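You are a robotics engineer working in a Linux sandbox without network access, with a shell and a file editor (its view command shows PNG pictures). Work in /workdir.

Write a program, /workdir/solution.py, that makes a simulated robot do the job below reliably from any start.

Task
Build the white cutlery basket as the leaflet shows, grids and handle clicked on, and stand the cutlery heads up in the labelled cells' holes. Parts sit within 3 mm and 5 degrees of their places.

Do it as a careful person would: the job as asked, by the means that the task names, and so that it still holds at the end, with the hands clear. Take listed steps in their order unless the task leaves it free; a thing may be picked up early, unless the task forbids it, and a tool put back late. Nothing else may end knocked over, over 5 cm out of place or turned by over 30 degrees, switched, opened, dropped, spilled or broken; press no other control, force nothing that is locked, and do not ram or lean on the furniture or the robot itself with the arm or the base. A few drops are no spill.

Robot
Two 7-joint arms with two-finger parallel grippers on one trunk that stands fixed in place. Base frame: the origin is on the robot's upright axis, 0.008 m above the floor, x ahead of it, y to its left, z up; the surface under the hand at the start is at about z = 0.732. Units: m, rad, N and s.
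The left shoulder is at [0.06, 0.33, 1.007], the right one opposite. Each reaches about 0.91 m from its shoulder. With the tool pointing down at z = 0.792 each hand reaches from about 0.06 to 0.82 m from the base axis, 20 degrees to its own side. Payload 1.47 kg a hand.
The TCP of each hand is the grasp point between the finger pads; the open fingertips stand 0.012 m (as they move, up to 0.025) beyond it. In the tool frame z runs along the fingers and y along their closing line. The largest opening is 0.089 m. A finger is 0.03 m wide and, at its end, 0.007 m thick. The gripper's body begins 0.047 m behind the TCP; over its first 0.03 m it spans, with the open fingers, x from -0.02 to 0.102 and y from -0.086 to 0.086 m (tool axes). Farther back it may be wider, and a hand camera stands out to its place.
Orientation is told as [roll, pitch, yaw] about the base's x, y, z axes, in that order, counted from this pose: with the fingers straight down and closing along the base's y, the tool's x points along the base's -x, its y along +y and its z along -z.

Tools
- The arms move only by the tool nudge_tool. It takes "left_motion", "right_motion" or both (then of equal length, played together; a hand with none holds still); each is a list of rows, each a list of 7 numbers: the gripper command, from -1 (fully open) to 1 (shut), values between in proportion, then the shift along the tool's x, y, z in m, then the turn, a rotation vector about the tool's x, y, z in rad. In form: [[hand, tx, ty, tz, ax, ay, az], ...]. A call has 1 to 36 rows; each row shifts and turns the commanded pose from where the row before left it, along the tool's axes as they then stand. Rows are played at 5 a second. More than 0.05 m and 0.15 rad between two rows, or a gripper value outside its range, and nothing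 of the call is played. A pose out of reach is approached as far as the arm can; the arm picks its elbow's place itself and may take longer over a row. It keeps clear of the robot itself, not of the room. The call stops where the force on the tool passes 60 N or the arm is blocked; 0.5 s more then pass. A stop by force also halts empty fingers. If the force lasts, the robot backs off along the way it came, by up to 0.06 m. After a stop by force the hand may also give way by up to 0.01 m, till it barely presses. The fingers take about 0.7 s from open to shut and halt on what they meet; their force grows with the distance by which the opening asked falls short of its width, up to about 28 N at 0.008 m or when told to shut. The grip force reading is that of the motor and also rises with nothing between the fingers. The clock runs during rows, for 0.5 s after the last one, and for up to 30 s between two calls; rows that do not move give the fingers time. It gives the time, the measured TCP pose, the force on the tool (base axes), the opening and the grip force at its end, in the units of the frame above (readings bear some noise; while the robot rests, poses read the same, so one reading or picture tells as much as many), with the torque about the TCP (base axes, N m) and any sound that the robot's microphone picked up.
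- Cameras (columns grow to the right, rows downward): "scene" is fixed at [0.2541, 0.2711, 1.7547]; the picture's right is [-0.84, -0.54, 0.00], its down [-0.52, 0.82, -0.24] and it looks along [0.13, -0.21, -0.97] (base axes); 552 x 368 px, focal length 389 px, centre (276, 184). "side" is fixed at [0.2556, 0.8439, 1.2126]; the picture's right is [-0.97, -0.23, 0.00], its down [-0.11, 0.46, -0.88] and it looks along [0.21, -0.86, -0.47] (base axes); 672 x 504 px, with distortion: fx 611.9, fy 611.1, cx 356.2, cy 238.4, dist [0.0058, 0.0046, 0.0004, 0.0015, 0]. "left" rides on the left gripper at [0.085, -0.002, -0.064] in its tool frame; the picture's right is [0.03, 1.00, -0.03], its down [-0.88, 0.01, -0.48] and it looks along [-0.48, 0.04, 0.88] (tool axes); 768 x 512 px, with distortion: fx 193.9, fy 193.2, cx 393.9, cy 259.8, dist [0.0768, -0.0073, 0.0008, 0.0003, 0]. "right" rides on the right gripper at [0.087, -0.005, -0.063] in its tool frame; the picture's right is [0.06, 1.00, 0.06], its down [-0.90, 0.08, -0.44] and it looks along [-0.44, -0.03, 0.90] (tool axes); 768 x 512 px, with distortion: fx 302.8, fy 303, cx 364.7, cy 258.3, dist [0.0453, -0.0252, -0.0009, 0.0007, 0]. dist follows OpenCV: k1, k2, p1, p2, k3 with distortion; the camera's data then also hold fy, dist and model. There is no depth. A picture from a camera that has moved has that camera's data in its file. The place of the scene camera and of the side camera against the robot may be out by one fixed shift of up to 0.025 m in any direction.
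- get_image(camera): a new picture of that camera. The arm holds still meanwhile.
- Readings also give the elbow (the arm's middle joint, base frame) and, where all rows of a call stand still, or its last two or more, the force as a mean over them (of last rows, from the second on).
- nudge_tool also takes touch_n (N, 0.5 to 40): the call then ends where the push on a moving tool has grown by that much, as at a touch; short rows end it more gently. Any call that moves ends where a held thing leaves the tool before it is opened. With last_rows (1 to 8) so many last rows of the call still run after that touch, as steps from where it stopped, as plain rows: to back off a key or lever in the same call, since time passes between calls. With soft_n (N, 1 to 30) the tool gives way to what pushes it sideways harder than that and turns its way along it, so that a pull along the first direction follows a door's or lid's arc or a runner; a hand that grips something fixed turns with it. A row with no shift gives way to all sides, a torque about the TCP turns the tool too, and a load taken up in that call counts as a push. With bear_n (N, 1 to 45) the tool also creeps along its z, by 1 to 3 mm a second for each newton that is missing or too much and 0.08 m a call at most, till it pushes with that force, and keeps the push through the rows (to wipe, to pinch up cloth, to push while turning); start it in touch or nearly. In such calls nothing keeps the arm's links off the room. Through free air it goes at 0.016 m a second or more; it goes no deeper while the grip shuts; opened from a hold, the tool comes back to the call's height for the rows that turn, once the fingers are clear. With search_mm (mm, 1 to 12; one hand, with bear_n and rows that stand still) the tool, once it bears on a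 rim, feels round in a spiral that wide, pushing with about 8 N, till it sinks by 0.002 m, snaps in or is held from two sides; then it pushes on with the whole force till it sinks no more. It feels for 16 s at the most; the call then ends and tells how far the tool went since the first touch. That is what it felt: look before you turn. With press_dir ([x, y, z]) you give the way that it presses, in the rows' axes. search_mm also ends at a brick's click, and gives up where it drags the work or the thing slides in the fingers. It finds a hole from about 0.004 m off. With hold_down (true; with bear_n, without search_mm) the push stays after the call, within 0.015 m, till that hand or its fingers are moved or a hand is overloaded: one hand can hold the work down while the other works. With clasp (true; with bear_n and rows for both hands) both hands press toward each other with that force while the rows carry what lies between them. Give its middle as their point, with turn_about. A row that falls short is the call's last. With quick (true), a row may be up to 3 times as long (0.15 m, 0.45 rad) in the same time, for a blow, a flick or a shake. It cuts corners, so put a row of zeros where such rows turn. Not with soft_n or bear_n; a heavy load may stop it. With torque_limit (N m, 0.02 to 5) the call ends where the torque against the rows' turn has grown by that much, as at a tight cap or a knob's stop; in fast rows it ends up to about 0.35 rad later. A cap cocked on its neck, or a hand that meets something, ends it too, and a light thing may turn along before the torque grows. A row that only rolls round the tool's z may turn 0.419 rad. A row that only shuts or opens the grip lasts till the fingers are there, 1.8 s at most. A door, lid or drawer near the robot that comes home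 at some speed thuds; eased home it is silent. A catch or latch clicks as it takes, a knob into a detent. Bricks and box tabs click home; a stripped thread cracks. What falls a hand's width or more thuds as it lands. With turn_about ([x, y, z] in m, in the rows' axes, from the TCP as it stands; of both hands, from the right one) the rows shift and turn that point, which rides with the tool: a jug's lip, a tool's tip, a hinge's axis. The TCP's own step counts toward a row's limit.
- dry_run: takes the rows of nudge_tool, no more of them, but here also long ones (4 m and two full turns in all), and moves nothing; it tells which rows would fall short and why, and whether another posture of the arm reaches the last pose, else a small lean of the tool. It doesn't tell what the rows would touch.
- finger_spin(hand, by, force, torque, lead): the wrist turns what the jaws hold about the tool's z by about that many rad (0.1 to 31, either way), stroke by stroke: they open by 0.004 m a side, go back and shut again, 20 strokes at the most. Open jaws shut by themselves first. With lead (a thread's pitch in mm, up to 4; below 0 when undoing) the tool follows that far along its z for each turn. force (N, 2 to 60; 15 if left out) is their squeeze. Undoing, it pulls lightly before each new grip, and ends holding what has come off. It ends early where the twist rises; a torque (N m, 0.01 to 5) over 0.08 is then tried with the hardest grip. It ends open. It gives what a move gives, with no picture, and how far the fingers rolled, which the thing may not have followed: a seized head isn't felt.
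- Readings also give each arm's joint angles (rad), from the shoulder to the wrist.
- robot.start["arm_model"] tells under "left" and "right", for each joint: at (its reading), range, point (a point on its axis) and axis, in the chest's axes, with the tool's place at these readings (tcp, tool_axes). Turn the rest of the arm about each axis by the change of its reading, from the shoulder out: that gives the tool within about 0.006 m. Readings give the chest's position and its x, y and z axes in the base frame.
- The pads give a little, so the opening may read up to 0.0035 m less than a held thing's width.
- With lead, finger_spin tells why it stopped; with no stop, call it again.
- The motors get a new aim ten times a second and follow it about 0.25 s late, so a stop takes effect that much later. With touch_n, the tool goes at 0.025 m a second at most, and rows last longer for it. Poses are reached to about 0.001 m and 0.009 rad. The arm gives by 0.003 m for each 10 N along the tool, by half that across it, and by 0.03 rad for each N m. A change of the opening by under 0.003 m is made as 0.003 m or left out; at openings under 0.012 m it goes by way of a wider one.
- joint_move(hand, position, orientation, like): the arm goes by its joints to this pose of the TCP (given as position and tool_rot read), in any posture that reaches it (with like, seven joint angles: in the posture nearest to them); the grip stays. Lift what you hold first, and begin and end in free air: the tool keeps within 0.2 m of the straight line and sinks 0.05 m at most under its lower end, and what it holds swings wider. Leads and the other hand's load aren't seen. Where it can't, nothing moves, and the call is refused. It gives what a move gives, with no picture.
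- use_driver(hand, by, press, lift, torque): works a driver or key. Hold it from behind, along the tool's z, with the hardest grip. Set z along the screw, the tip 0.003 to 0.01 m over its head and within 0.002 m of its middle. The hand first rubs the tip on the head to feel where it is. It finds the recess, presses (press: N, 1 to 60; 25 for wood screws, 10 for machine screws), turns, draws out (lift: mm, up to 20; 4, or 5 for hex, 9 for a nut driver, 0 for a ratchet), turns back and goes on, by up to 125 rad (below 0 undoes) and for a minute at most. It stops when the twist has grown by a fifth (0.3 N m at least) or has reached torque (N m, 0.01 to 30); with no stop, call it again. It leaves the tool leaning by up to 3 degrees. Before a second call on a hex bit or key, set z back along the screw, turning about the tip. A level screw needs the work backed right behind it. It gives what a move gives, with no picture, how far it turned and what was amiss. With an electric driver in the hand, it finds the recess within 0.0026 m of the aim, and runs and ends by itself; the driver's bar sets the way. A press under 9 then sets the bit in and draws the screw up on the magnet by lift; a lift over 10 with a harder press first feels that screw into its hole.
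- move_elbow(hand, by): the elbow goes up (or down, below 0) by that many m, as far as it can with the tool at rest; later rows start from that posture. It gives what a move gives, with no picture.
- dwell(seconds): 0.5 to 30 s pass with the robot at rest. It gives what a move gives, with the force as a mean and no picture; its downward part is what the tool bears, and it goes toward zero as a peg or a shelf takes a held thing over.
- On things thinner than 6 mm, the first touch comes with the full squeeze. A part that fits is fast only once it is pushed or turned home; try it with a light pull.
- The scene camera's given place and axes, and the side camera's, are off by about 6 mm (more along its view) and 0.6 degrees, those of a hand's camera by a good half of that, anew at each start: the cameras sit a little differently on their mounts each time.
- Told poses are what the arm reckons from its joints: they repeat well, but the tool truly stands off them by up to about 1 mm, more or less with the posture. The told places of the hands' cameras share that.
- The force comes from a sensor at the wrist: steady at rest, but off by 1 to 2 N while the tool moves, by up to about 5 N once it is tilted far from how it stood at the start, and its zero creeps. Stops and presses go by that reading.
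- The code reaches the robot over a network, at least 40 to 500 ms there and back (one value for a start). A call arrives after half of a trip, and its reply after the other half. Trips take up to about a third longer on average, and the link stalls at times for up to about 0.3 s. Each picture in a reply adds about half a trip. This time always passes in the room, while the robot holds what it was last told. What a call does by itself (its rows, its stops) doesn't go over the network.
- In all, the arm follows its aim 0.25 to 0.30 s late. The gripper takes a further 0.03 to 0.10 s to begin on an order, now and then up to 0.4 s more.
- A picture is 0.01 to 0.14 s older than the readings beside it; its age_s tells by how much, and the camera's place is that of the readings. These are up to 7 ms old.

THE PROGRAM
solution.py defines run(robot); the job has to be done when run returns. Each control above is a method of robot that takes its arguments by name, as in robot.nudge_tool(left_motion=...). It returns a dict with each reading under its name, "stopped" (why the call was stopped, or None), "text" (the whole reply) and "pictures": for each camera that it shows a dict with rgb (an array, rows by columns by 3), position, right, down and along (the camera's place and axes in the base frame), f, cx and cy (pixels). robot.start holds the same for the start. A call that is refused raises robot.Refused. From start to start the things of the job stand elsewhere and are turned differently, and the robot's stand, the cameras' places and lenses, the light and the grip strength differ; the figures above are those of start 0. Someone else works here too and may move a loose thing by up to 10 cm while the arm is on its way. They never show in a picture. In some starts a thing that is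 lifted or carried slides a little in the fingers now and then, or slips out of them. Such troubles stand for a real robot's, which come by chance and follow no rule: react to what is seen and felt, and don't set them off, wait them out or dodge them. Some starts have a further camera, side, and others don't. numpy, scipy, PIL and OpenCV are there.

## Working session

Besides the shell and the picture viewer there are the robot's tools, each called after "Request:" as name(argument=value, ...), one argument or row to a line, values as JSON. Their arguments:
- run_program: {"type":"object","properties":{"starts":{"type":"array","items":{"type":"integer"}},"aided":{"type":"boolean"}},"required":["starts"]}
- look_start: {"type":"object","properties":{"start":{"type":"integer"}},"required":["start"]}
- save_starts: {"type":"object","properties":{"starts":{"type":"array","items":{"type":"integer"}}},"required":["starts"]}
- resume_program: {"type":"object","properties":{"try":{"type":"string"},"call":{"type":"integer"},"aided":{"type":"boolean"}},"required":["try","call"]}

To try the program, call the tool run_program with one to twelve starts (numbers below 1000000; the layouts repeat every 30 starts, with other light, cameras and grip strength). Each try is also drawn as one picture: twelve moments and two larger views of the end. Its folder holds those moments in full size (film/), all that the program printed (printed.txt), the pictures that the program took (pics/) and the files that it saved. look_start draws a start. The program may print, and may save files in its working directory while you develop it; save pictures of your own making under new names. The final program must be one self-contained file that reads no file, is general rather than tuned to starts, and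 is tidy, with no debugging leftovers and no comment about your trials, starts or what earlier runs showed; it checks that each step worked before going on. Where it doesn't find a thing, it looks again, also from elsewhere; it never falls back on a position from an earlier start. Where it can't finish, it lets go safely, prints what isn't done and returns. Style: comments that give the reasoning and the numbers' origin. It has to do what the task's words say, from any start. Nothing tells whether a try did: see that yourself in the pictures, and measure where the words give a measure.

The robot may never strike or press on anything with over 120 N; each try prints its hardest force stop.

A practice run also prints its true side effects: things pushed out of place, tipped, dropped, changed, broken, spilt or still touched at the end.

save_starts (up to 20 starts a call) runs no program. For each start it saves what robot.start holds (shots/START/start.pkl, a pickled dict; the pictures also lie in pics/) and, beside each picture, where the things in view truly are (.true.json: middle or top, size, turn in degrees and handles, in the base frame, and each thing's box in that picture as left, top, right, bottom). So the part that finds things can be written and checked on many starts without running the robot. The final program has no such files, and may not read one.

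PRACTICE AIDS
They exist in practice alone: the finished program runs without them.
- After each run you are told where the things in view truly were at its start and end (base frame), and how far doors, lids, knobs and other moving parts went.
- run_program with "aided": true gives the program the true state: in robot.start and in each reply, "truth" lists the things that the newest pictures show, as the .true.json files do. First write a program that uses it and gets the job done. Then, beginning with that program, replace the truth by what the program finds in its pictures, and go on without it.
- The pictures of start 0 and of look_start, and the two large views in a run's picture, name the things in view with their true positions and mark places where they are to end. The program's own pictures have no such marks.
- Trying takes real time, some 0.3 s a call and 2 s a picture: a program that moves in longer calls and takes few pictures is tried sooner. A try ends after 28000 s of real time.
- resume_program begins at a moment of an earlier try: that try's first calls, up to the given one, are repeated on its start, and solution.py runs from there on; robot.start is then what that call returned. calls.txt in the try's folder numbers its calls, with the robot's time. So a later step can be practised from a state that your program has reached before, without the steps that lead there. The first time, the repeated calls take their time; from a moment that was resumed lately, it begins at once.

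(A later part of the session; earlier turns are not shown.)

```bash
cd /workdir && ls && ls src dev && wc -l src/*.py && cat dev/par.sh && cat dev/t22.py
```

```text
dev
dump.py
dump2.py
old
pics
runs
shots
solution.py
src
start0
v
dev:
c003.pkl
c2.py
common.py
e1.py
e10.py
e11.py
e2.py
e3.py
e4.py
e5.py
e6.py
e7.py
e8.py
e9.py
k0.py
k1.py
k2.py
layouts.py
lib0.py
lib1.py
lib2.py
mont.py
ortho0.py
par.sh
spy.py
sub.py
t1.py
t10.py
t11.py
t12.py
t13.py
t14.py
t15.py
t16.py
t17.py
t18.py
t19.py
t2.py
t20.py
t21.py
t22.py
t23.py
t24.py
t25.py
t26.py
t27.py
t3.py
t4.py
t5.py
t6.py
t7.py
t8.py
t9.py

src:
a_base.py
b_kin.py
c_shapes.py
d_view.py
e_basket.py
f_scene.py
g_arm.py
h_rig.py
i_plan.py
j_fit.py
k_job.py
   99 src/a_base.py
   63 src/b_kin.py
  334 src/c_shapes.py
  232 src/d_view.py
   97 src/e_basket.py
  244 src/f_scene.py
  128 src/g_arm.py
  192 src/h_rig.py
  111 src/i_plan.py
  215 src/j_fit.py
  261 src/k_job.py
 1976 total
# par.sh script args... : split args over two processes
s=$1; shift; n=$(( ($#+1)/2 )); export OMP_NUM_THREADS=1 OPENBLAS_NUM_THREADS=1
python3 $s ${@:1:$n} > /tmp/o1 2>&1 & python3 $s ${@:$((n+1))} > /tmp/o2 2>&1; wait; cat /tmp/o1 /tmp/o2
exec(open('dev/c2.py').read()); sys.path.insert(0,'dev'); from layouts import LAY,basket
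class R: pass
def world(s):
    r=R(); r.start=pickle.load(open(f'shots/{s}/start.pkl','rb')); rig=Rig(r); x,y,z,a,k=basket(s); k*=0.982
    T=LAY[s]
    if s==9: T=[t for f in glob.glob('shots/9/pics/*.true.json') for t in json.load(open(f))['things']]; T=list({(t['name'],tuple(t['centre'])):t for t in T}.values()); x,y=.7355+.0075*np.cos(a),.0752+.0075*np.sin(a); z=.755
    S=rig.scene=Scene(pose((x,y,z),rot(EZ*a))@shift(-0.00725*k),k)
    for kind in S.kinds:
        for t in [t for t in T if t['name'].split()[-1]==kind.name][:NUMBERS[kind.name]]:
            S.parts.append(Part(kind,pose(t['centre'],rot(EZ*np.radians(t['yaw']+90)))@(turn(EY,np.pi/2) if kind.head else np.eye(4))@shift(z=-t['size'][2]/2)))
    d,g,h,f,sp,te=S.kinds
    seats=[(d,(0,y,FLOOR)) for y in(SLOT_Y,-SLOT_Y)]+[(g,(0,y,RIM[2]-PLUG)) for y in(CELL_Y,0,-CELL_Y)]+[(h,(SOCKET[0],0,HANDLE_SEAT))]+[(c,(0,y+e,FLOOR)) for c,y in((f,CELL_Y),(sp,0),(te,-CELL_Y)) for e in(HOLE_Y,-HOLE_Y)]
    return rig,S,seats
if __name__=='__main__' and 'W' not in globals():
  for s in map(int,sys.argv[1:]):
    rig,S,seats=world(s); o=[]; F=[]; t0=time.time()
    for kind,p in seats:
        seat=Seat(kind,p); G=S.basket@seat.place; parts=[q for q in S.parts if q.kind is kind and not q.seated]
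        if not parts: o.append('--'); continue
        pl=plan_transfer(rig,parts,seat.goals,[])
        q=pl.pick.part if pl else parts[0]; q.T=G; q.seated=True
        try: f=plan_finish(rig,q,Goal(seat.place,[],0.04 if kind.head else 0.01,0)); F.append('%s%.1f/%.0f'%(f[0].name[0].upper(),f[1].cost,f[1].width*1000))
        except Trouble: F.append('NONE!')
        o.append('%s%s%.1f/%.0f,%.0f h%.0f'%(kind.name[0],pl.arm.name[0].upper(),pl.grip.cost,pl.pick.stance.cost,pl.put.stance.cost,pl.put.height*1000) if pl else kind.name.upper()+'!!')
    print(s,'%.2f'%S.basket[0,3],*o[5:7],*F[6:],*[i for i,x in enumerate(F) if '!' in x],*[x for x in o if '!' in x],'%.0fs'%(time.time()-t0),flush=True)
```

```bash
cd /workdir && cat src/a_base.py src/b_kin.py src/c_shapes.py
```

```text
import collections
import contextlib
import copy
import functools
import itertools
import warnings

import cv2
import numpy as np
from numpy.linalg import inv
from scipy.spatial.transform import Rotation

MM = 0.001
EX, EY, EZ = np.eye(3)


class Trouble(Exception):
    """A step did not work; the message says what was seen or felt."""


# ----------------------------------------------------------------------------------------------
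# Poses (4 x 4 matrices)
# ----------------------------------------------------------------------------------------------

def rot(vector):
    """Rotation matrix (or a stack of them) of a rotation vector."""
    return Rotation.from_rotvec(vector).as_matrix()


def rotvec(matrix):
    return Rotation.from_matrix(matrix[..., :3, :3]).as_rotvec()


def pose(place=(0, 0, 0), axes=np.eye(3)):
    T = np.eye(4)
    T[:3, :3], T[:3, 3] = axes, place
    return T


def shift(x=0.0, y=0.0, z=0.0):
    return pose((x, y, z))


def turn(axis, angle):
    return pose(axes=rot(np.asarray(axis) * angle))


def apply(T, points):
    return np.asarray(points, float) @ T[:3, :3].T + T[:3, 3]


def norm(v):
    return np.linalg.norm(v, axis=-1)


def unit(v):
    return v / np.maximum(norm(v), 1e-12)[..., None]


def apart(A, B):
    """Distance and angle between two poses."""
    return norm(A[:3, 3] - B[:3, 3]), norm(rotvec(inv(A) @ B))


def between(A, B, share):
    """The pose that lies this share of the straight way from A to B."""
    return pose(A[:3, 3] + share * (B[:3, 3] - A[:3, 3]), A[:3, :3] @ rot(share * rotvec(inv(A) @ B)))


def nudged(x):
    """The small move with the shift x[:3] and the turn x[3:6]."""
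    return pose(x[:3], rot(x[3:6]))


def about(point, T):
    """The move T, with its turn made about this point."""
    return pose(point) @ T @ pose(-np.asarray(point))


def ramp(value, zero, one):
    return np.clip((value - zero) / (one - zero), 0, 1)


def lattice(*axes):
    return np.stack(np.meshgrid(*axes, indexing="ij"), -1).reshape(-1, len(axes))


def wrap(angle):
    return (angle + np.pi) % (2 * np.pi) - np.pi


def hand_pose(place, heading=0.0, lean=0.0):
    """Fingers down, the camera on the side that `heading` points to, the fingers leant that way.

    With heading 0 the camera is on the far side, which puts the last joint mid-range.
    """
    return pose(place, rot(EZ * heading) @ rot(EX * np.pi) @ rot(EY * lean))


# ----------------------------------------------------------------------------------------------
# Arm geometry
# ----------------------------------------------------------------------------------------------

class Linkage:
    """One arm's joints (axes z y z y z y z when all read zero), with a closed-form inverse."""

    def __init__(self, model, chest):
        T, points, axes = np.eye(4), [], []
        for axis, point, angle in zip(model["axis"], model["point"], model["at"]):
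            axes.append(T[:3, :3] @ axis)
            points.append(apply(T, point))
            T = T @ about(point, turn(unit(np.array(axis)), -angle))
        self.shoulder = points[1] + chest
        self.upper, self.fore = points[3] - points[1], points[5] - points[3]
        self.wrist = apply(T, model["tcp"]) - points[5]
        self.sign = np.round(np.sum(axes, axis=1))
        self.low, self.high = np.array(model["range"]).T

    def forward(self, q):
        """For rows of joint angles: tool poses, and balls (points, radii) that wrap the links."""
        q = np.atleast_2d(q) * self.sign
        frames = list(itertools.accumulate(
            (rot(q[:, [i]] * (EY if i % 2 else EZ)) for i in range(7)), np.matmul))
        elbow = self.shoulder + frames[2] @ self.upper
        wrist = elbow + frames[3] @ self.fore
        tool = np.tile(np.eye(4), (len(q), 1, 1))
        tool[:, :3, :3], tool[:, :3, 3] = frames[6] @ rot(EZ * np.pi), wrist + frames[5] @ self.wrist
        # The forearm starts about 0.1 m to the right of the elbow and curves in toward the wrist.
        balls = [elbow, elbow + frames[3] @ [0, -0.1, 0], elbow + frames[3] @ [-0.06, -0.09, 0.12],
                 wrist - frames[3] @ [0, 0, 0.11], wrist, wrist + frames[4] @ [0, 0.06, 0],
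                 tool[:, :3, 3] - 0.25 * tool[:, :3, 2], tool[:, :3, 3] - 0.17 * tool[:, :3, 2]]
        return tool, np.stack(balls, 1), np.array([0.06, 0.05, 0.04, 0.05, 0.05, 0.045, 0.05, 0.045])

    def inverse(self, T, margin=0.12):
        """All postures that reach T, this far inside the joint limits; the last joint is swept."""
        q7 = np.tile(np.arange(-3.0, 3.0, 0.02), 2)
        branch = np.repeat([1, -1], len(q7) // 2)
        hand = T[:3, :3] @ rot(-(q7 + np.pi)[:, None] * EZ)
        reach = T[:3, 3] - hand @ self.wrist - self.shoulder
        a, b = norm(self.upper), norm(self.fore)
        bend = np.arccos(np.clip((norm(reach) ** 2 - a * a - b * b) / (2 * a * b), -1, 1))
        q4 = bend + np.arctan2(self.upper[0], self.upper[2]) - np.arctan2(self.fore[0], self.fore[2])
        knee = rot(q4[:, None] * EY)
        # Swing the bent arm onto the wrist, then about that line till joints 5 and 6 are square.
        own, line = unit(self.upper + knee @ self.fore), unit(reach)
        swing = rot(unit(np.cross(own, line)) * np.arccos(np.clip(np.sum(own * line, 1), -1, 1))[:, None])
        fore, pin = (swing @ knee)[:, :, 2], hand[:, :, 1]
        c = np.sum(fore * line, 1) * np.sum(pin * line, 1)
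        u, v = np.sum(fore * pin, 1) - c, np.sum(np.cross(line, fore) * pin, 1)
        ratio = -c / np.maximum(np.hypot(u, v), 1e-9)
        upper = rot(line * (np.arctan2(v, u) + branch * np.arccos(np.clip(ratio, -1, 1)))[:, None]) @ swing
        rest = (upper @ knee).transpose(0, 2, 1) @ hand
        q = np.stack([np.arctan2(upper[:, 1, 2], upper[:, 0, 2]), np.arccos(np.clip(upper[:, 2, 2], -1, 1)),
                      np.arctan2(upper[:, 2, 1], -upper[:, 2, 0]), q4,
                      np.arctan2(-rest[:, 0, 1], rest[:, 1, 1]), np.arctan2(-rest[:, 2, 0], rest[:, 2, 2]), q7], 1)
        q = q[(abs(ratio) <= 1) & (bend > 2 * margin)]
        twin = q.copy()
        twin[:, :3] = wrap(q[:, :3] * [1, -1, 1] + [np.pi, 0, np.pi])
        q = np.vstack([q, twin]) * self.sign
        return q[np.all((q > self.low + margin) & (q < self.high - margin), axis=1)]




# ----------------------------------------------------------------------------------------------
# Models of the kit and the hand
# ----------------------------------------------------------------------------------------------

# What an edge looks like, going outward across it.
OUTLINE, BRIGHT_INSIDE, DARK_INSIDE, ANY_STEP = 0, 1, -1, 2


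def spaced(half, step):
    """Evenly spread offsets within +-half, about a step apart."""
    count = max(1, round(2 * half / step))
    return (np.arange(count) + 0.5) * 2 * half / count - half


class Shape:
    """A model made of boxes with rounded edges, rims of rods and plates, and marks drawn on its faces.

    Sizes are given in mm and multiplied by the scale. `colour` names the colour within its outline.
    """

    def __init__(self, scale=1.0, colour=None):
        self.unit, self.colour = scale * MM, colour
        self.boxes, self.rims, self.marks = [], [], []

    def box(self, centre, size, rounding=0.0):
        self.boxes.append((np.array(centre) * self.unit, (np.array(size) / 2 - rounding) * self.unit,
                           rounding * self.unit))
        return self

    def _ellipse(self, centre, size):
        a, b = np.diag(size)[np.flatnonzero(size)] / 2
        angle = spaced(np.pi, 0.3)[:, None]
        radial, along = a * np.cos(angle) + b * np.sin(angle), b * np.cos(angle) - a * np.sin(angle)
        return (centre + radial) * self.unit, unit(along), unit(radial)

    def end(self, centre, diameter, facing):
        self.rims.append((*self._ellipse(centre, (diameter, diameter, 0)), facing, OUTLINE))
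        return self

    def plate(self, outline, thickness):
        """A bare metal plate across x; its outline is given upward as (half width, z)."""
        for (a, b), side, facing in itertools.product(itertools.pairwise(outline), (-1, 1), (EX, -EX)):
            a, b = (facing * thickness / 2 + (0, side * y, z) for y, z in (a, b))
            points = (a + b) / 2 + np.outer(spaced(norm(b - a) / 2, 3), unit(b - a))
            along = unit(b - a) + 0 * points
            self.rims.append((points * self.unit, along, side * np.cross(along, EX), facing, ANY_STEP))

    def oval(self, centre, size, facing, look):
        """An ellipse on a face; its size is 0 along `facing`."""
        self.marks.append((*self._ellipse(centre, size), facing, look))

    def frame(self, centre, size, facing, look):
        """A rectangle on a face; its size is 0 along `facing`."""
        for a, b in itertools.permutations(np.flatnonzero(size)):
            for side in (-1, 1) if size[a] > 6 else ():
                along, out = np.eye(3)[a], side * np.eye(3)[b]
                points = centre + out * size[b] / 2 + np.outer(spaced(size[a] / 2 - 1, 3), along)
                self.marks.append((points * self.unit, along + 0 * points, out + 0 * points, facing, look))

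    def edges(self, eye, up):
        """Rows of (point, tangent, outward, look) for the edges that face the eye.

        The light comes from above, so a face that looks up is brighter than the sides next to it.
        """
        rows = [np.zeros((0, 10))]
        if self.colour:
            points, along, one, two, rounding = self._box_edges
            out = unit(np.cross(along, eye - points))
            out *= np.sign(np.sum(out * (one + two), 1, keepdims=True))
            outline = np.all(out * (one + two) >= 0, axis=1)
            rows.append(np.column_stack([points + rounding * out, along, out, np.full(len(out), OUTLINE)])[outline])
            for top, side in ((one, two), (two, one)):
                crease = ((rounding[:, 0] == 0) & (top @ up > 0.8) & (np.sum(unit(eye - points) * top, 1) > 0.2)
                          & (np.sum(unit(eye - points) * side, 1) > 0.25))
                rows.append(np.column_stack([points, along, side - top, np.full(len(out), BRIGHT_INSIDE)])[crease])
        for points, along, out, facing, look in self.rims:
            rim = ((eye - points) @ facing > 0) != (np.sum((eye - points) * out, 1) > 0)
            rows.append(np.column_stack([points, along, unit(out + facing), np.full(len(points), look)])[rim])
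        for points, along, out, facing, look in self.marks:
            faced = unit(eye - points) @ facing > 0.25
            rows.append(np.column_stack([points, along, out, np.full(len(points), look)])[faced])
        return np.vstack(rows)

    def _box_edges(self):
        """Points along the boxes' edges with their tangents, their two faces' normals and the rounding."""
        rows = []
        for (centre, half, rounding), a, s, t in itertools.product(self.boxes, range(3), (-1, 1), (-1, 1)):
            along, one, two = np.roll(np.diag([1, s, t]), a, axis=1)
            rows += [[*(centre + (one + two) * half + step * along), *along, *one, *two, rounding]
                     for step in spaced(half[a], 2.5 * MM) if half[a] > MM]
        return np.split(np.array(rows), [3, 6, 9, 12], axis=1)

    def entry(self, points, eye):
        """The share of the way from the eye to each point (in the shape's axes) that is free of it."""
        free = np.ones(len(points))
        way = (points - eye).T
        steep = 1 / np.where(abs(way) < 1e-9, 1e-9, way).copy()
        for centre, half, rounding in self.boxes:
            core = half + 0.65 * rounding - 0.2 * MM  # a little small, so that its own edges show
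            a, b = ((centre + side * core - eye)[:, None] * steep for side in (-1, 1))
            inward = np.minimum(a, b).max(0).clip(0)
            free = np.where(inward < np.minimum(np.maximum(a, b).min(0), free), inward, free)
        return free

    def hides(self, points, eye):
        return self.entry(points, eye) < 1

    def distance(self, points):
        """Distance of points (in the shape's axes) from its surface, negative inside."""
        gaps = []
        for centre, half, rounding in self.boxes:
            x, y, z = (abs(points[..., i] - centre[i]) - half[i] for i in range(3))
            outside = np.sqrt(x.clip(0) ** 2 + y.clip(0) ** 2 + z.clip(0) ** 2)
            gaps.append(outside + np.maximum(np.maximum(x, y), z).clip(max=0) - rounding)
        return np.min(gaps, axis=0)

    def skin(self):
        """Points along the boxes' edges, 6 mm apart: closer than a finger is thick."""
        points = []
        for (centre, half, rounding), a, s, t in itertools.product(self.boxes, range(3), (-1, 1), (-1, 1)):
            length = half[a] + rounding
            steps = np.linspace(-length, length, int(length / 0.003) + 2)
            points.append(centre + np.roll([0, s, t], a) * (half + 0.8 * rounding) + np.outer(steps, np.eye(3)[a]))
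        return np.vstack(points)


WIDEST = 0.0887


def fingertip(gap):
    """How far the fingertips stand beyond the TCP; they swing on an arc (found by touching a top)."""
    return 0.0244 - 2.35 * (gap - 0.018) ** 2


@functools.lru_cache(maxsize=64)
def hand_shape(gap, margin=0.0, with_camera=True):
    """The gripper in tool axes, as measured in pictures from the other hand; margin in mm."""
    shape, tip, half = Shape(), fingertip(gap) / MM, gap / MM / 2

    def block(*spans):
        shape.box(np.mean(spans, axis=1), np.ptp(spans, axis=1) + 2 * margin)

    for side in (-1, 1):
        block((-15, 15), side * np.array([half, half + 8.5]), (tip - 15, tip))
        block((-15, 15), side * np.array([half, half + 13.5]), (tip - 42, tip - 15))
        block((-15, 15), side * np.array([half - 2, half + 24]), (tip - 60, tip - 42))
        block((-15, 15), side * np.array([half / 2, 55 + 0.74 * half]), (-85, tip - 54))
    block((-30, 30), (-51, 51), (-80, -37))
    block((-58, 38), (-50, 50), (-150, -78))
    block((-45, 45), (-55, 55), (-290, -150))
    if with_camera:
        block((72, 112), (-15, 15), (-100, -60))
        block((38, 80), (-8, 8), (-125, -90))
    return shape


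def open_fingertips():
    shape = Shape(colour="black")
    for side in (-1, 1):
        shape.box((0, side * (WIDEST / MM + 9) / 2, 4.2), (30, 9, 16), 2)
    return shape


# The kit's drawing sizes in mm. One common factor, measured on the basket, scales all of them.
# The basket's axes: origin under its middle, y along it, x toward the side with the sockets.
RIM = np.array([51.6, 255.2, 81.2])
WALL, FLOOR = 3.0, 3.7
SLOT_Y, CELL_Y, HOLE_Y = 42.3, 84.5, 20.6
SOCKET = np.array([32.8, 42.6, 73.2])
HANDLE_SEAT = 45.8
PLUG, GRID_TOP = 6.1, 17.3
ROD = 104.5
BOARD, BOARD_X = np.array([305.8, 745.5, 11.6]), -38.0


def basket_shape(scale):
    shape = Shape(scale)
    width, length, height = RIM
    shape.frame((0, 0, height), (width, length, 0), EZ, BRIGHT_INSIDE)
    shape.frame((0, 0, height), (width - 2 * WALL, length - 2 * WALL, 0), EZ, DARK_INSIDE)
    shape.box((0, 0, FLOOR / 2), (width, length, FLOOR))
    for side in (-1, 1):
        shape.box((side * (width - WALL) / 2, 0, height / 2), (WALL, length, height))
        shape.box((0, side * (length - WALL) / 2, height / 2), (width, WALL, height))
        shape.box(SOCKET * [1, side, 1] - [0, 0, 16], (15, 15, 32))
        shape.oval(SOCKET * [1, side, 1], (15, 15, 0), EZ, BRIGHT_INSIDE)
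    return shape


def board_shape(scale):
    """The board's wooden holders, in the basket's axes."""
    shape = Shape(scale)
    for side in (-1, 1):
        shape.box((0, side * 129.5, 9), (76, 35, 18))
        shape.box((67, 271.5 + side * SOCKET[1], 10.5), (20, 20, 21))
    for y in (165.5, 177.7, 208.8, 221):
        shape.box((-37.5, y, 7.5), (49, 7, 15))
    for x in (-129, -51, -4):
        shape.box((x, -258, 7), (8, 220, 14))
    return shape


# The tool's pose in the part's axes, and the fingers' opening on the part and when they let it go.
Grip = collections.namedtuple("Grip", "T width release cost")

FLAT = rot(EY * -np.pi / 2)


class Kind:
    """One sort of part. Its axes are the basket's when it is fitted; its origin goes in first.

    `mouth` is how far over its seat it first meets the basket, below `guided` the basket guides
    it, and `play` is how far off it may come (all given in mm). `entry` are poses, counted from
    its seat, that it passes on the way in.
    """

    def __init__(self, name, shape, middle, mouth, guided, play, snaps=False, head=None):
        self.name, self.shape, self.snaps, self.head = name, shape, snaps, head
        self.middle = EZ * middle * shape.unit
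        self.mouth, self.guided, self.play = mouth * shape.unit, guided * shape.unit, play * MM
        self.whole = copy.copy(shape)
        self.whole.rims = shape.rims + (head.rims if head else [])
        self.twins = [np.eye(4), turn(EZ, np.pi)]
        self.laid = FLAT if head else np.eye(3)
        self.rests = [self.laid]  # the ways in which it can be put down, best first
        self.grips, self.finishes, self.entry = [], [], []

    def offset(self, A, B):
        """How far the part's farthest point moves between two poses, not counting turns onto itself."""
        skin = self.shape.skin[::7]
        return min(norm(apply(A @ twin, skin) - apply(B, skin)).max() for twin in self.twins)

    def pinch(self, point, past, closing, approach, width, cost):
        """Grips whose fingertips end `past` mm beyond the point, with the camera on either side."""
        width = width * self.shape.unit
        place = np.array(point) * self.shape.unit + approach * (past * MM - fingertip(width))
        release = width + (0.018 if self.head else 0.01)  # a falling head has to pass between the fingers
        return [Grip(pose(place, np.column_stack([np.cross(y, approach), y, approach])), width, release, cost)
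                for y in (closing, -closing)]

    def pushes(self, top, on_corner):
        """Shut fingers on the part's top, with the middle of their ends or with their lowest corner."""
        return [Grip(hand_pose(EZ * top * self.shape.unit, 0, lean)
                     @ shift(0.015 * np.sign(lean) * on_corner, 0, -fingertip(0)), 0, 0, abs(lean)) for lean in LEANS[:7]]


# Upright grips are best; leaning ones reach farther. The pads stay flat on the part either way.
LEANS = np.radians([0, 12, -12, 24, -24, 36, -36, 48, -48, 58, -58, 68, -68])


def divider_kind(scale):
    kind = Kind("divider", Shape(scale, "grey").box((0, 0, 38.2), (45, 4, 76.4)), 38.2, RIM[2] - FLOOR, 63, 1.1)
    kind.twins += [T @ about(kind.middle, turn(EY, np.pi)) for T in kind.twins]
    for lean in LEANS:
        kind.grips += kind.pinch((0, 0, 76.4 - 9), 9 * np.cos(2 * lean).clip(0.4), EY, rot(EY * lean) @ -EZ, 4, abs(lean))
    for side in (-1, 1):  # lying flat, it is taken by its edges
        kind.grips += kind.pinch((0, 0, 76.4 - 12), 1.3, EX, side * EY, 45, 2)
    kind.finishes, kind.rests = kind.pushes(76.4, on_corner=True), [rot(EX * np.pi / 2), kind.laid]
    return kind


def grid_kind(scale):
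    shape = Shape(scale, "teal").box((0, 0, (PLUG + GRID_TOP) / 2), (51.6, 83.5, GRID_TOP - PLUG))
    shape.box((0, 0, PLUG / 2), (45, 78, PLUG))
    for side in (-1, 1):
        shape.oval((0, side * HOLE_Y, GRID_TOP), (14.5, 14.5, 0), EZ, DARK_INSIDE)
        shape.oval((0, side * HOLE_Y, 0), (14.5, 14.5, 0), -EZ, DARK_INSIDE)
    kind = Kind("grid", shape, (PLUG + GRID_TOP) / 2, GRID_TOP - PLUG, 3.2, 1.1, snaps=True)
    # The plug has 0.3 mm of room a side, less than the arm can keep to. So one corner dips in 2 mm
    # clear of the walls and slides up to them, and only then is the grid levelled.
    dipped = about(np.array([-22.5, 39, 0]) * shape.unit, turn((-0.06, -0.1, 0), 1))
    kind.entry = [pose(np.array(place) * MM) @ dipped for place in ((2, -2, 13), (2, -2, 3), (-1.3, 0, 3))]
    kind.entry += [pose(np.array(place) * MM) for place in ((-1.3, 0.3, 3), (0, 0, 3))]
    kind.finishes = kind.pushes(GRID_TOP, on_corner=True)
    kind.rests += [rot(EX * np.pi / 2), rot(EX * -np.pi / 2)]  # on end: halfway from upside down
    for lean, y in itertools.product(LEANS, (0, 12, -12, 24, -24)):
        # The plate is as wide as the rim, so the fingers' lowest corner ends 1.5 mm over its underside.
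        tips = (0, y + 15 * np.sin(lean) * np.cos(lean), PLUG + 1.5 + 15 * abs(np.sin(lean)) / scale)
        kind.grips += kind.pinch(tips, 0, EX, rot(EX * lean) @ -EZ, 51.6, 1.5 * abs(lean) + abs(y) / 40)
        if abs(lean) < 0.3:  # on the table, right beside the board, only its top 5 mm can be had
            kind.grips += kind.pinch(tips, -5, EX, rot(EX * lean) @ -EZ, 51.6, 3 + 5 * abs(lean) + abs(y) / 40)
    return kind


def handle_kind(scale):
    shape = Shape(scale, "teal").box((0, 0, 89.4), (11.4, 98, 18), 3.5)
    legs = (-SOCKET[1], SOCKET[1])
    for y in legs:
        shape.box((0, y, 44), (7.2, 7.2, 88), 3.6).end((0, y, 0), 4.5, -EZ)
    kind = Kind("handle", shape, 89.4, RIM[2] - PLUG + GRID_TOP - HANDLE_SEAT, 21, 1.8, snaps=True)
    # Lying flat or far off, it is taken by a leg, with the fingers' corner 3.2 mm past its axis.
    for y, side, (z, lean) in itertools.product(legs, (-1, 1), ((76, 0), (76, 0.25), (76, 0.5), (74, 0.8), (40, 0))):
        approach, along = (np.array([side, 1, 1]) * (rot(EY * lean) @ way) for way in (EX, EZ))
        kind.grips += kind.pinch((3.2 * side, y, z) - 15 * along, 0, EY, approach, 7.2, 3 + abs(lean - 0.25))
    for lean in LEANS:
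        kind.grips += kind.pinch((0, 0, 89.4), 11, EX, rot(EX * lean) @ -EZ, 11.4, abs(lean))
    kind.finishes, kind.rests = kind.pushes(98.4, on_corner=False), [FLAT, FLAT.T, kind.laid]
    return kind


def cutlery_kind(scale, name, colour, outline, edge):
    """A round handle, a flat neck and a head with this outline and thickness at its edge."""
    shape = Shape(scale, colour).box((0, 0, ROD / 2), (11.2, 11.2, ROD), 5.6)
    shape.end((0, 0, 0), 7, -EZ).end((0, 0, ROD), 7, EZ)
    head, (_, start), (half, end) = Shape(scale), outline[0], np.max(outline, axis=0)
    head.box((0, 0, (ROD + start) / 2), (2, 5.4, start - ROD)).plate([(2.7, ROD + 2), (2.7, start)], 2)
    head.box((0, 0, (start + end) / 2), (4, 2 * half, end - start)).plate(outline, edge)
    top = RIM[2] - PLUG + GRID_TOP - FLOOR
    kind = Kind(name, shape, ROD / 2, top, top - 12, 2.0, head=head)
    # At 68 mm the fingers just clear the rack's upper rail, which leaves the shortest fall.
    for z, past, lean, roll in itertools.product((68, 50), (9, 4.5), (0, 0.12, -0.12, 0.24, -0.24),
                                                 (0, 0.2, -0.2, 0.4, -0.4, 0.7, -0.7)):
        for axes in (rot(EZ * roll), rot(EZ * (roll + np.pi))):
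            kind.grips += kind.pinch((0, 0, z), past, axes @ EY, axes @ rot(EY * lean) @ EX, 11.2,
                                     (68 - z) / 12 + (9 - past) / 5 + abs(lean) + abs(roll))
    # Once it stands in its hole, fingers that shut on the head's faces turn it square.
    for gap, y, lean in itertools.product((44, 32, 22), (0, -7), [*LEANS, 1.4, -1.4]):
        grips = kind.pinch((0, y, (start + end) / 2), 8, EX, rot(EX * lean) @ -EZ, gap, abs(lean) + (44 - gap - y) / 25)
        kind.finishes += [grip._replace(release=grip.width) for grip in grips]
    return kind


def kit(scale):
    def bowl(start, width, length):
        return [(width / 2 * np.sin(a), start + length / 2 * (1 - np.cos(a))) for a in np.linspace(0.2, np.pi, 16)]

    return [divider_kind(scale), grid_kind(scale), handle_kind(scale),
            cutlery_kind(scale, "fork", "blue", [(2.7, 130.5), (10.8, 141), (10.8, 150), (9.7, 184.5)], 2),
            cutlery_kind(scale, "spoon", "red", bowl(128, 34.4, 53), 1),
            cutlery_kind(scale, "teaspoon", "yellow", bowl(115.5, 23.9, 36), 1)]
```

```bash
cd /workdir && cat src/d_view.py src/e_basket.py
```

```text
# ----------------------------------------------------------------------------------------------
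# Pictures and model fitting
# ----------------------------------------------------------------------------------------------

# How far a camera's told seat and the told pose of a tool may be out (shift, turn).
SEAT_ERROR = [0.004] * 3 + [0.005] * 3
TOOL_ERROR = [0.0003] * 3 + [0.0007] * 3


class Camera:
    """What is learnt about a camera during the job: its true seat and how it shows colours."""

    def __init__(self):
        self.fix = np.eye(4)
        self.gain = np.ones(3, np.float32)
        self.wood = self.table = None


def told_place(picture):
    axes = np.column_stack([picture["right"], picture["down"], picture["along"]])
    return pose(picture["position"], rot(rotvec(axes)))


class View:
    """One picture from the hand at `tool`; `blinds` are the hands' (shape, pose) pairs."""

    def __init__(self, picture, camera, tool, blinds):
        self.rgb = np.asarray(picture["rgb"], np.float32)
        self.camera, self.tool, self.blinds = camera, tool, blinds
        self.told = told_place(picture)
        self.focal = np.array([picture["f"], picture.get("fy", picture["f"])], np.float32)
        self.centre = np.array([picture["cx"], picture["cy"]], np.float32) - 0.5
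        self.lens = [float(k) for k in picture.get("dist", np.zeros(5))]

    @property
    def T(self):
        return self.told @ self.camera.fix

    def changed(self, **values):
        view = copy.copy(self)
        vars(view).update(values)
        return view

    def pixels(self, points):
        """Pixels of points in camera axes; far off the picture where the lens model folds back."""
        x, y = (points[..., i] / np.maximum(points[..., 2], 1e-3) for i in (0, 1))
        k1, k2, p1, p2, k3 = self.lens
        r = x * x + y * y
        gain = 1 + r * (k1 + r * (k2 + r * k3))
        uv = np.stack([x * gain + 2 * p1 * x * y + p2 * (r + 2 * x * x),
                       y * gain + p1 * (r + 2 * y * y) + 2 * p2 * x * y], -1) * self.focal + self.centre
        uv[(r > 4) | (1 + r * (3 * k1 + 5 * r * k2) < 0.6)] = -1000
        return uv

    def project(self, points):
        return self.pixels(apply(inv(self.T), points))

    def holds(self, uv, border=2):
        height, width = self.rgb.shape[:2]
        return (abs(uv[..., 0] - width / 2) < width / 2 - border) & (abs(uv[..., 1] - height / 2) < height / 2 - border)

    def shows(self, points, bodies=()):
        """Which points are in the picture and behind neither a hand nor these (shape, pose) pairs."""
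        shown = self.holds(self.project(points))
        for shape, T in [*bodies, *self.blinds]:
            shown[shown] = ~shape.hides(apply(inv(T), points[shown]), apply(inv(T), self.T[:3, 3]))
        return shown

    def depths(self, bodies):
        """For each pixel, how deep (up to 1 m) it sees before a hand or one of the bodies is in the way."""
        height, width = self.rgb.shape[:2]
        bent = (lattice(np.arange(1.5, height, 4), np.arange(1.5, width, 4))[:, ::-1] - self.centre) / self.focal
        rays = cv2.undistortPoints(bent[:, None], np.eye(3), np.array(self.lens))[:, 0]
        ends = apply(self.T, np.column_stack([rays, np.ones(len(rays))]))
        depths = np.min([shape.entry(apply(inv(T), ends), apply(inv(T), self.T[:3, 3]))
                         for shape, T in [*bodies, *self.blinds]], axis=0)
        return cv2.resize(depths.reshape(height // 4, -1).astype(np.float32), (width, height),
                          interpolation=cv2.INTER_NEAREST)

    def colours(self, uv):
        """White-balanced colours at a 2-d array of pixels."""
        return cv2.remap(self.rgb, uv.astype(np.float32), None, cv2.INTER_LINEAR) * self.camera.gain

    def on_level(self, points, z):
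        """Where the lines of sight to these points pass the height z."""
        eye = self.T[:3, 3]
        return eye + (points - eye) * ((z - eye[2]) / (points[..., 2:] - eye[2]))


def sample(views, points, bodies=()):
    """The colours of these points in all the pictures that show them."""
    return np.vstack([view.colours(view.project(points)[None])[0][view.shows(points, bodies)] for view in views])


def excess(rgb, a, b):
    """By what share of the brightest channel one channel tops another."""
    return (rgb[..., a] - rgb[..., b]) / (brightness(rgb) + 10)


def brightness(rgb):
    return np.maximum(np.maximum(rgb[..., 0], rgb[..., 1]), rgb[..., 2])


def tint(rgb, colour, camera):
    """A figure that grows toward the named colour, even where blur mixes it with its surroundings."""
    if colour == "black":
        return -brightness(rgb) / 255
    if colour == "grey":
        return -np.maximum(abs(excess(rgb, 0, 2)), abs(excess(rgb, 1, 0)))
    if colour in ("teal", "blue"):  # weighted by brightness, so that glare and shade leave it alike
        return excess(rgb, 2, 0) * np.sqrt(brightness(rgb) / brightness(camera.wood))
    return excess(rgb, 0, 1 if colour == "red" else 2)


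def likeness(rgb, colour, camera):
    """How much a 2-d array of white-balanced colours looks like the named one, from 0 to 1.

    The table is greenish and the wood yellowish, so grey, teal and yellow are judged against them.
    """
    def hue_near(degrees, spread):
        return ramp(abs((hue - degrees + 180) % 360 - 180), spread + 6, spread - 2)

    if colour == "black":
        return ramp(brightness(rgb), 90, 50)
    hue, saturation, value = cv2.split(cv2.cvtColor(rgb.astype(np.float32), cv2.COLOR_RGB2HSV))
    own, table, wood = (tint(c, colour, camera) for c in (rgb, camera.table, camera.wood))
    if colour == "grey":
        tinged = np.maximum(excess(rgb, 0, 2) / excess(camera.wood, 0, 2),
                            excess(rgb, 1, 0) / excess(camera.table, 1, 0))
        return ramp(tinged, 0.8, 0.4) * ramp(saturation, 0.4, 0.25) * ramp(value / brightness(camera.wood), 1.1, 0.8)
    if colour == "teal":
        return hue_near(187, 23) * ramp(own - max(table, 0.05), 0.04, 0.12)
    if colour == "yellow":
        return hue_near(52, 14) * ramp(own - wood, 0.08, 0.2)
    return hue_near({"blue": 226, "red": 352}[colour], 20) * ramp(saturation, 0.2, 0.38) * ramp(value, 20, 40)


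Edges = collections.namedtuple("Edges", "points normals places clarity lengths reach")


def find_edges(view, shape, seen_as, others, reach):
    """Look up to `reach` mm across each visible model edge for the picture's edge.

    seen_as takes model points into camera axes. For each model point it returns the edge's normal
    in the picture, where along it the edge was found and how clearly (0 to 1), how much the point
    counts (less where points crowd in the picture) and the reach in px.
    """
    eye = inv(seen_as)[:3, 3]
    rows = shape.edges(eye, (view.T @ seen_as)[2, :3])
    rows = rows[~shape.hides(rows[:, :3], eye)]
    rows = rows[view.shows(apply(view.T @ seen_as, rows[:, :3]), others)]
    if len(rows):
        points = apply(seen_as, rows[:, :3])
        reach = np.clip(round(reach * MM * view.focal[0] / np.median(points[:, 2])), 2, 25)
        rows = rows[view.holds(view.pixels(points), reach + 4)]
    if not len(rows):
        return Edges(np.zeros((0, 3)), np.zeros((0, 2)), *np.zeros((4, 0)))
    uv, ahead, outside = (view.pixels(apply(seen_as, rows[:, :3] + 0.1 * MM * d))
                          for d in (0, rows[:, 3:6], rows[:, 6:9]))
    along, look = unit(ahead - uv), rows[:, 9:]
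    normals = along[:, ::-1] * [1, -1]
    normals *= np.sign(np.sum(normals * (outside - uv), 1, keepdims=True))
    offsets = np.arange(-reach - 2.5, reach + 2.6, 0.5)
    line = uv[:, None] + offsets[:, None] * normals[:, None]
    profile = sum(view.colours(line + side * along[:, None]) for side in (-1, 0, 1)) / 3
    slope = profile[:, 4:-6] - profile[:, 6:-4]
    # Blue counts most in brightness: there the white rim differs most from the wood.
    strength = np.where(abs(look) == 1, look * (slope @ [0.3, 0.6, 0.8]), norm(slope))
    score = strength.clip(0)
    if shape.colour:  # colour is more blurred than brightness, so it is read 2.5 px to either side
        like, own = likeness(profile, shape.colour, view.camera), tint(profile, shape.colour, view.camera)
        fitting = np.maximum(like[:, :-10] * (1 - 0.7 * like[:, 10:]), 0.7 * ramp(own[:, :-10] - own[:, 10:], 0.03, 0.15))
        score = np.where(look == OUTLINE, score * fitting, score)
    peak = (strength[:, 1:-1] >= strength[:, :-2]) & (strength[:, 1:-1] > strength[:, 2:])
    score, offsets = score[:, 1:-1] * peak, offsets[6:-6]
    best, row = np.argmax(np.sqrt(score) * np.exp(-(offsets / reach) ** 2), 1), np.arange(len(rows))
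    before, top, after = (strength[row, best + i] for i in range(3))
    found = offsets[best] + np.clip(0.25 * (before - after) / np.minimum(before - 2 * top + after, -1e-6), -0.3, 0.3)
    # Grain makes steps of up to 3 grey levels a pixel; from 10 on an edge is certain.
    return Edges(rows[:, :3], normals, np.sum(normals * uv, 1) + found, ramp(score[row, best], 3, 10),
                 ramp(norm(ahead - uv), 0, 0.12), np.full(len(rows), reach))


def solve(misfit, x, spread, cut, weight=1.0):
    """Robust Gauss-Newton steps on a misfit in px; `spread` is how far from 0 x is expected."""
    spread, here = np.asarray(spread, float), misfit(x)
    slopes = np.stack([misfit(x + 1e-6 * e) - here for e in np.eye(len(x))], 1) / 1e-6
    slopes[norm(slopes) > 1e6] = 0
    for _ in range(5):
        error = misfit(x)
        weighted = slopes.T * (weight / (1 + (error / cut) ** 2) ** 2)
        x = x - np.linalg.solve(weighted @ slopes + np.diag(spread ** -2), weighted @ error + x / spread ** 2)
    return x


def fit_edges(terms, placing, spread, reaches, x=None):
    """Fit the unknowns x so that the models' edges lie on those of the pictures.

    terms are (view, shape, things that may hide it); placing(x) gives each term's matrix from
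    model to camera axes. Returns x and, for each term, how many edge points fit and how many showed.
    """
    def misfits(x):
        return [np.sum(term[0].pixels(apply(M, edges.points)) * edges.normals, 1) - edges.places
                for term, M, edges in zip(terms, placing(x), found)]

    x = np.zeros(len(spread)) if x is None else x
    for reach in reaches:
        found = [find_edges(view, shape, M, others, reach) for (view, shape, others), M in zip(terms, placing(x))]
        x = solve(lambda x: np.concatenate(misfits(x)), x, spread, np.concatenate([e.reach for e in found]) / 2,
                  np.concatenate([e.clarity * e.lengths for e in found]))
    return x, np.array([(e.lengths @ ((abs(error) < e.reach / 2) & (e.clarity > 0.2)), e.lengths.sum())
                        for error, e in zip(misfits(x), found)])


def share(counts):
    """The share of edge points that fit; a few points alone prove little."""
    fitting, showing = np.reshape(counts, (-1, 2)).sum(0)
    return fitting / (showing + 5)


def fit_pose(shape, T, views, others, reaches, spread, pivot):
    """Fit one shape's pose; `spread` is the expected shift and turn of `pivot`, a frame in the shape."""
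    seen_as, back = [inv(view.T) @ T @ pivot for view in views], inv(pivot)

    def placing(x):
        move = nudged(x) @ back
        return [M @ move for M in seen_as]

    x, counts = fit_edges([(view, shape, others) for view in views], placing, spread, reaches)
    return T @ pivot @ nudged(x) @ back, counts


# ----------------------------------------------------------------------------------------------
# Finding the board and the basket, and calibrating the hand cameras on the basket's rim
# ----------------------------------------------------------------------------------------------

RIM_CORNERS = np.array([(x * (RIM[0] - WALL) / 2, y * (RIM[1] - WALL) / 2, RIM[2])
                        for x in (-1, 1) for y in (-1, 1)]) * MM


def level_map(views, feature, frame, size, cell):
    """A feature of the pictures' colours, mapped onto the x-y plane of `frame`."""
    x, y = (spaced(s / 2, cell) for s in size)
    points = apply(frame, np.stack([*np.meshgrid(x, y, indexing="ij"), np.zeros((len(x), len(y)))], -1))
    total, count = 0.0, 0.0
    for view in views:
        shown = view.shows(points.reshape(-1, 3)).reshape(points.shape[:2])
        total, count = total + shown * feature(view.colours(view.project(points))), count + shown
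    return (total / np.maximum(count, 1)).astype(np.float32), points.reshape(-1, 3)


def match_pattern(image, pattern, half, cell, angle):
    """Score and cell at which a rectangular pattern, turned by angle, best fits a level map.

    pattern(x, y) is positive where the feature should be high and negative where it should be low.
    """
    c, s = np.cos(angle), np.sin(angle)
    cells = np.ceil(abs(np.array([[c, s], [s, c]])) @ half / cell)
    x, y = np.meshgrid(*(np.arange(-n, n + 1) * cell for n in cells), indexing="ij")
    u, v = abs(c * x + s * y), abs(c * y - s * x)
    kernel = pattern(u, v) * ((u < half[0]) & (v < half[1]))
    kernel = kernel.clip(0) / kernel.clip(0).sum() - kernel.clip(max=0) / kernel.clip(max=0).sum()
    score = cv2.filter2D(image, -1, kernel.astype(np.float32), borderType=cv2.BORDER_REPLICATE)
    return score.max(), score.argmax()


def find_board(views, z):
    """The wooden rectangle on the green table: a score from 0 to 1, and the basket's rough pose."""
    def wooden(c):
        return ramp(c[..., 0] - c[..., 2], 0, 40) * (c[..., 0] > 0.9 * c[..., 1])

    def board(x, y):
        return np.where((x < half[0]) & (y < half[1]), 1.0, -1.0)

    cell, half = 0.005, BOARD[:2] * MM / 2
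    image, points = level_map(views, wooden, shift(0.55, 0, z), (1.0, 1.5), cell)
    (score, place), angle = max((match_pattern(image, board, half + 0.04, cell, a), a)
                                for a in np.radians(np.arange(-45, 46)))
    return score, pose(points[place], rot(EZ * angle)) @ shift(-BOARD_X * MM)


def rim_corners(view, guess):
    """Pixels of the corners of the thin white rim, which is sought within a few cm of the guess."""
    def match(size, angle):
        def rim(x, y):  # the short ends count thrice, or they would not fix its length
            off = abs(np.maximum(x - half[0], y - half[1]))
            return np.clip(1.5 - off / MM, -1, 1) * (off < 0.0045) * np.where(y > half[1] - 0.006, 3, 1)

        half = size * RIM_CORNERS[-1, :2]
        return match_pattern(image, rim, half + 0.005, MM, angle), size, angle

    image, points = level_map([view], lambda c: c.min(-1), guess @ shift(z=RIM[2] * MM), (0.15, 0.38), MM)
    (_, place), size, angle = max(match(size, angle) for size in np.arange(0.86, 1.15, 0.012)
                                  for angle in np.radians(np.arange(-4, 4.1, 0.8)))
    return view.project(apply(pose(points[place], guess[:3, :3] @ rot(EZ * angle)), RIM_CORNERS * [size, size, 0]))


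def calibrate(close, far, guess):
    """The basket's pose and scale, and the worst camera's share of rim edges that fit.

    It also corrects the cameras' seats, by the rim and by the open fingers that each camera sees.
    Close pictures show the whole rim and start the fit; far ones tell the scale from the distance.
    """
    def basket(x):
        return guess @ pose(x[:3], rot(EZ * x[3]))

    def placing(x):
        scaled = basket(x) @ np.diag([1 + x[4]] * 3 + [1])
        moves = [nudged(move) for move in x[5:].reshape(-1, 6)]
        hands = [inv(view.told @ moves[cameras.index(view.camera)]) @ view.tool for view in views]
        return [hand @ off @ inv(view.tool) @ scaled for hand, off, view in zip(hands, moves[2:], views)] + hands

    def corner_misfit(x):
        return np.ravel([view.pixels(apply(M, RIM_CORNERS)) - uv for view, M, uv in zip(close, placing(x), corners)])

    views, corners = close + far, [rim_corners(view, guess) for view in close]
    cameras = list(dict.fromkeys(view.camera for view in views))
    spread = [0.05, 0.05, 0.05, 0.1, 0.05] + 2 * SEAT_ERROR + len(views) * TOOL_ERROR
    x, rim, fingers = np.zeros(len(spread)), basket_shape(1.0), open_fingertips()
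    for cut in (100, 20, 5):
        x = solve(corner_misfit, x, spread, cut)
    terms = [(view, rim, []) for view in views] + [(view.changed(blinds=[]), fingers, []) for view in views]
    x, counts = fit_edges(terms, placing, spread, (5, 3, 3, 2, 1.5, 1.5), x)
    for view, off in zip(views, x[17:].reshape(-1, 6)):
        view.camera.fix = nudged(x[5 + 6 * cameras.index(view.camera):])
        view.told = view.tool @ inv(view.tool @ nudged(off)) @ view.told
    return basket(x), 1 + x[4], min(share([c for c, v in zip(counts, views) if v.camera is camera]) for camera in cameras)
```

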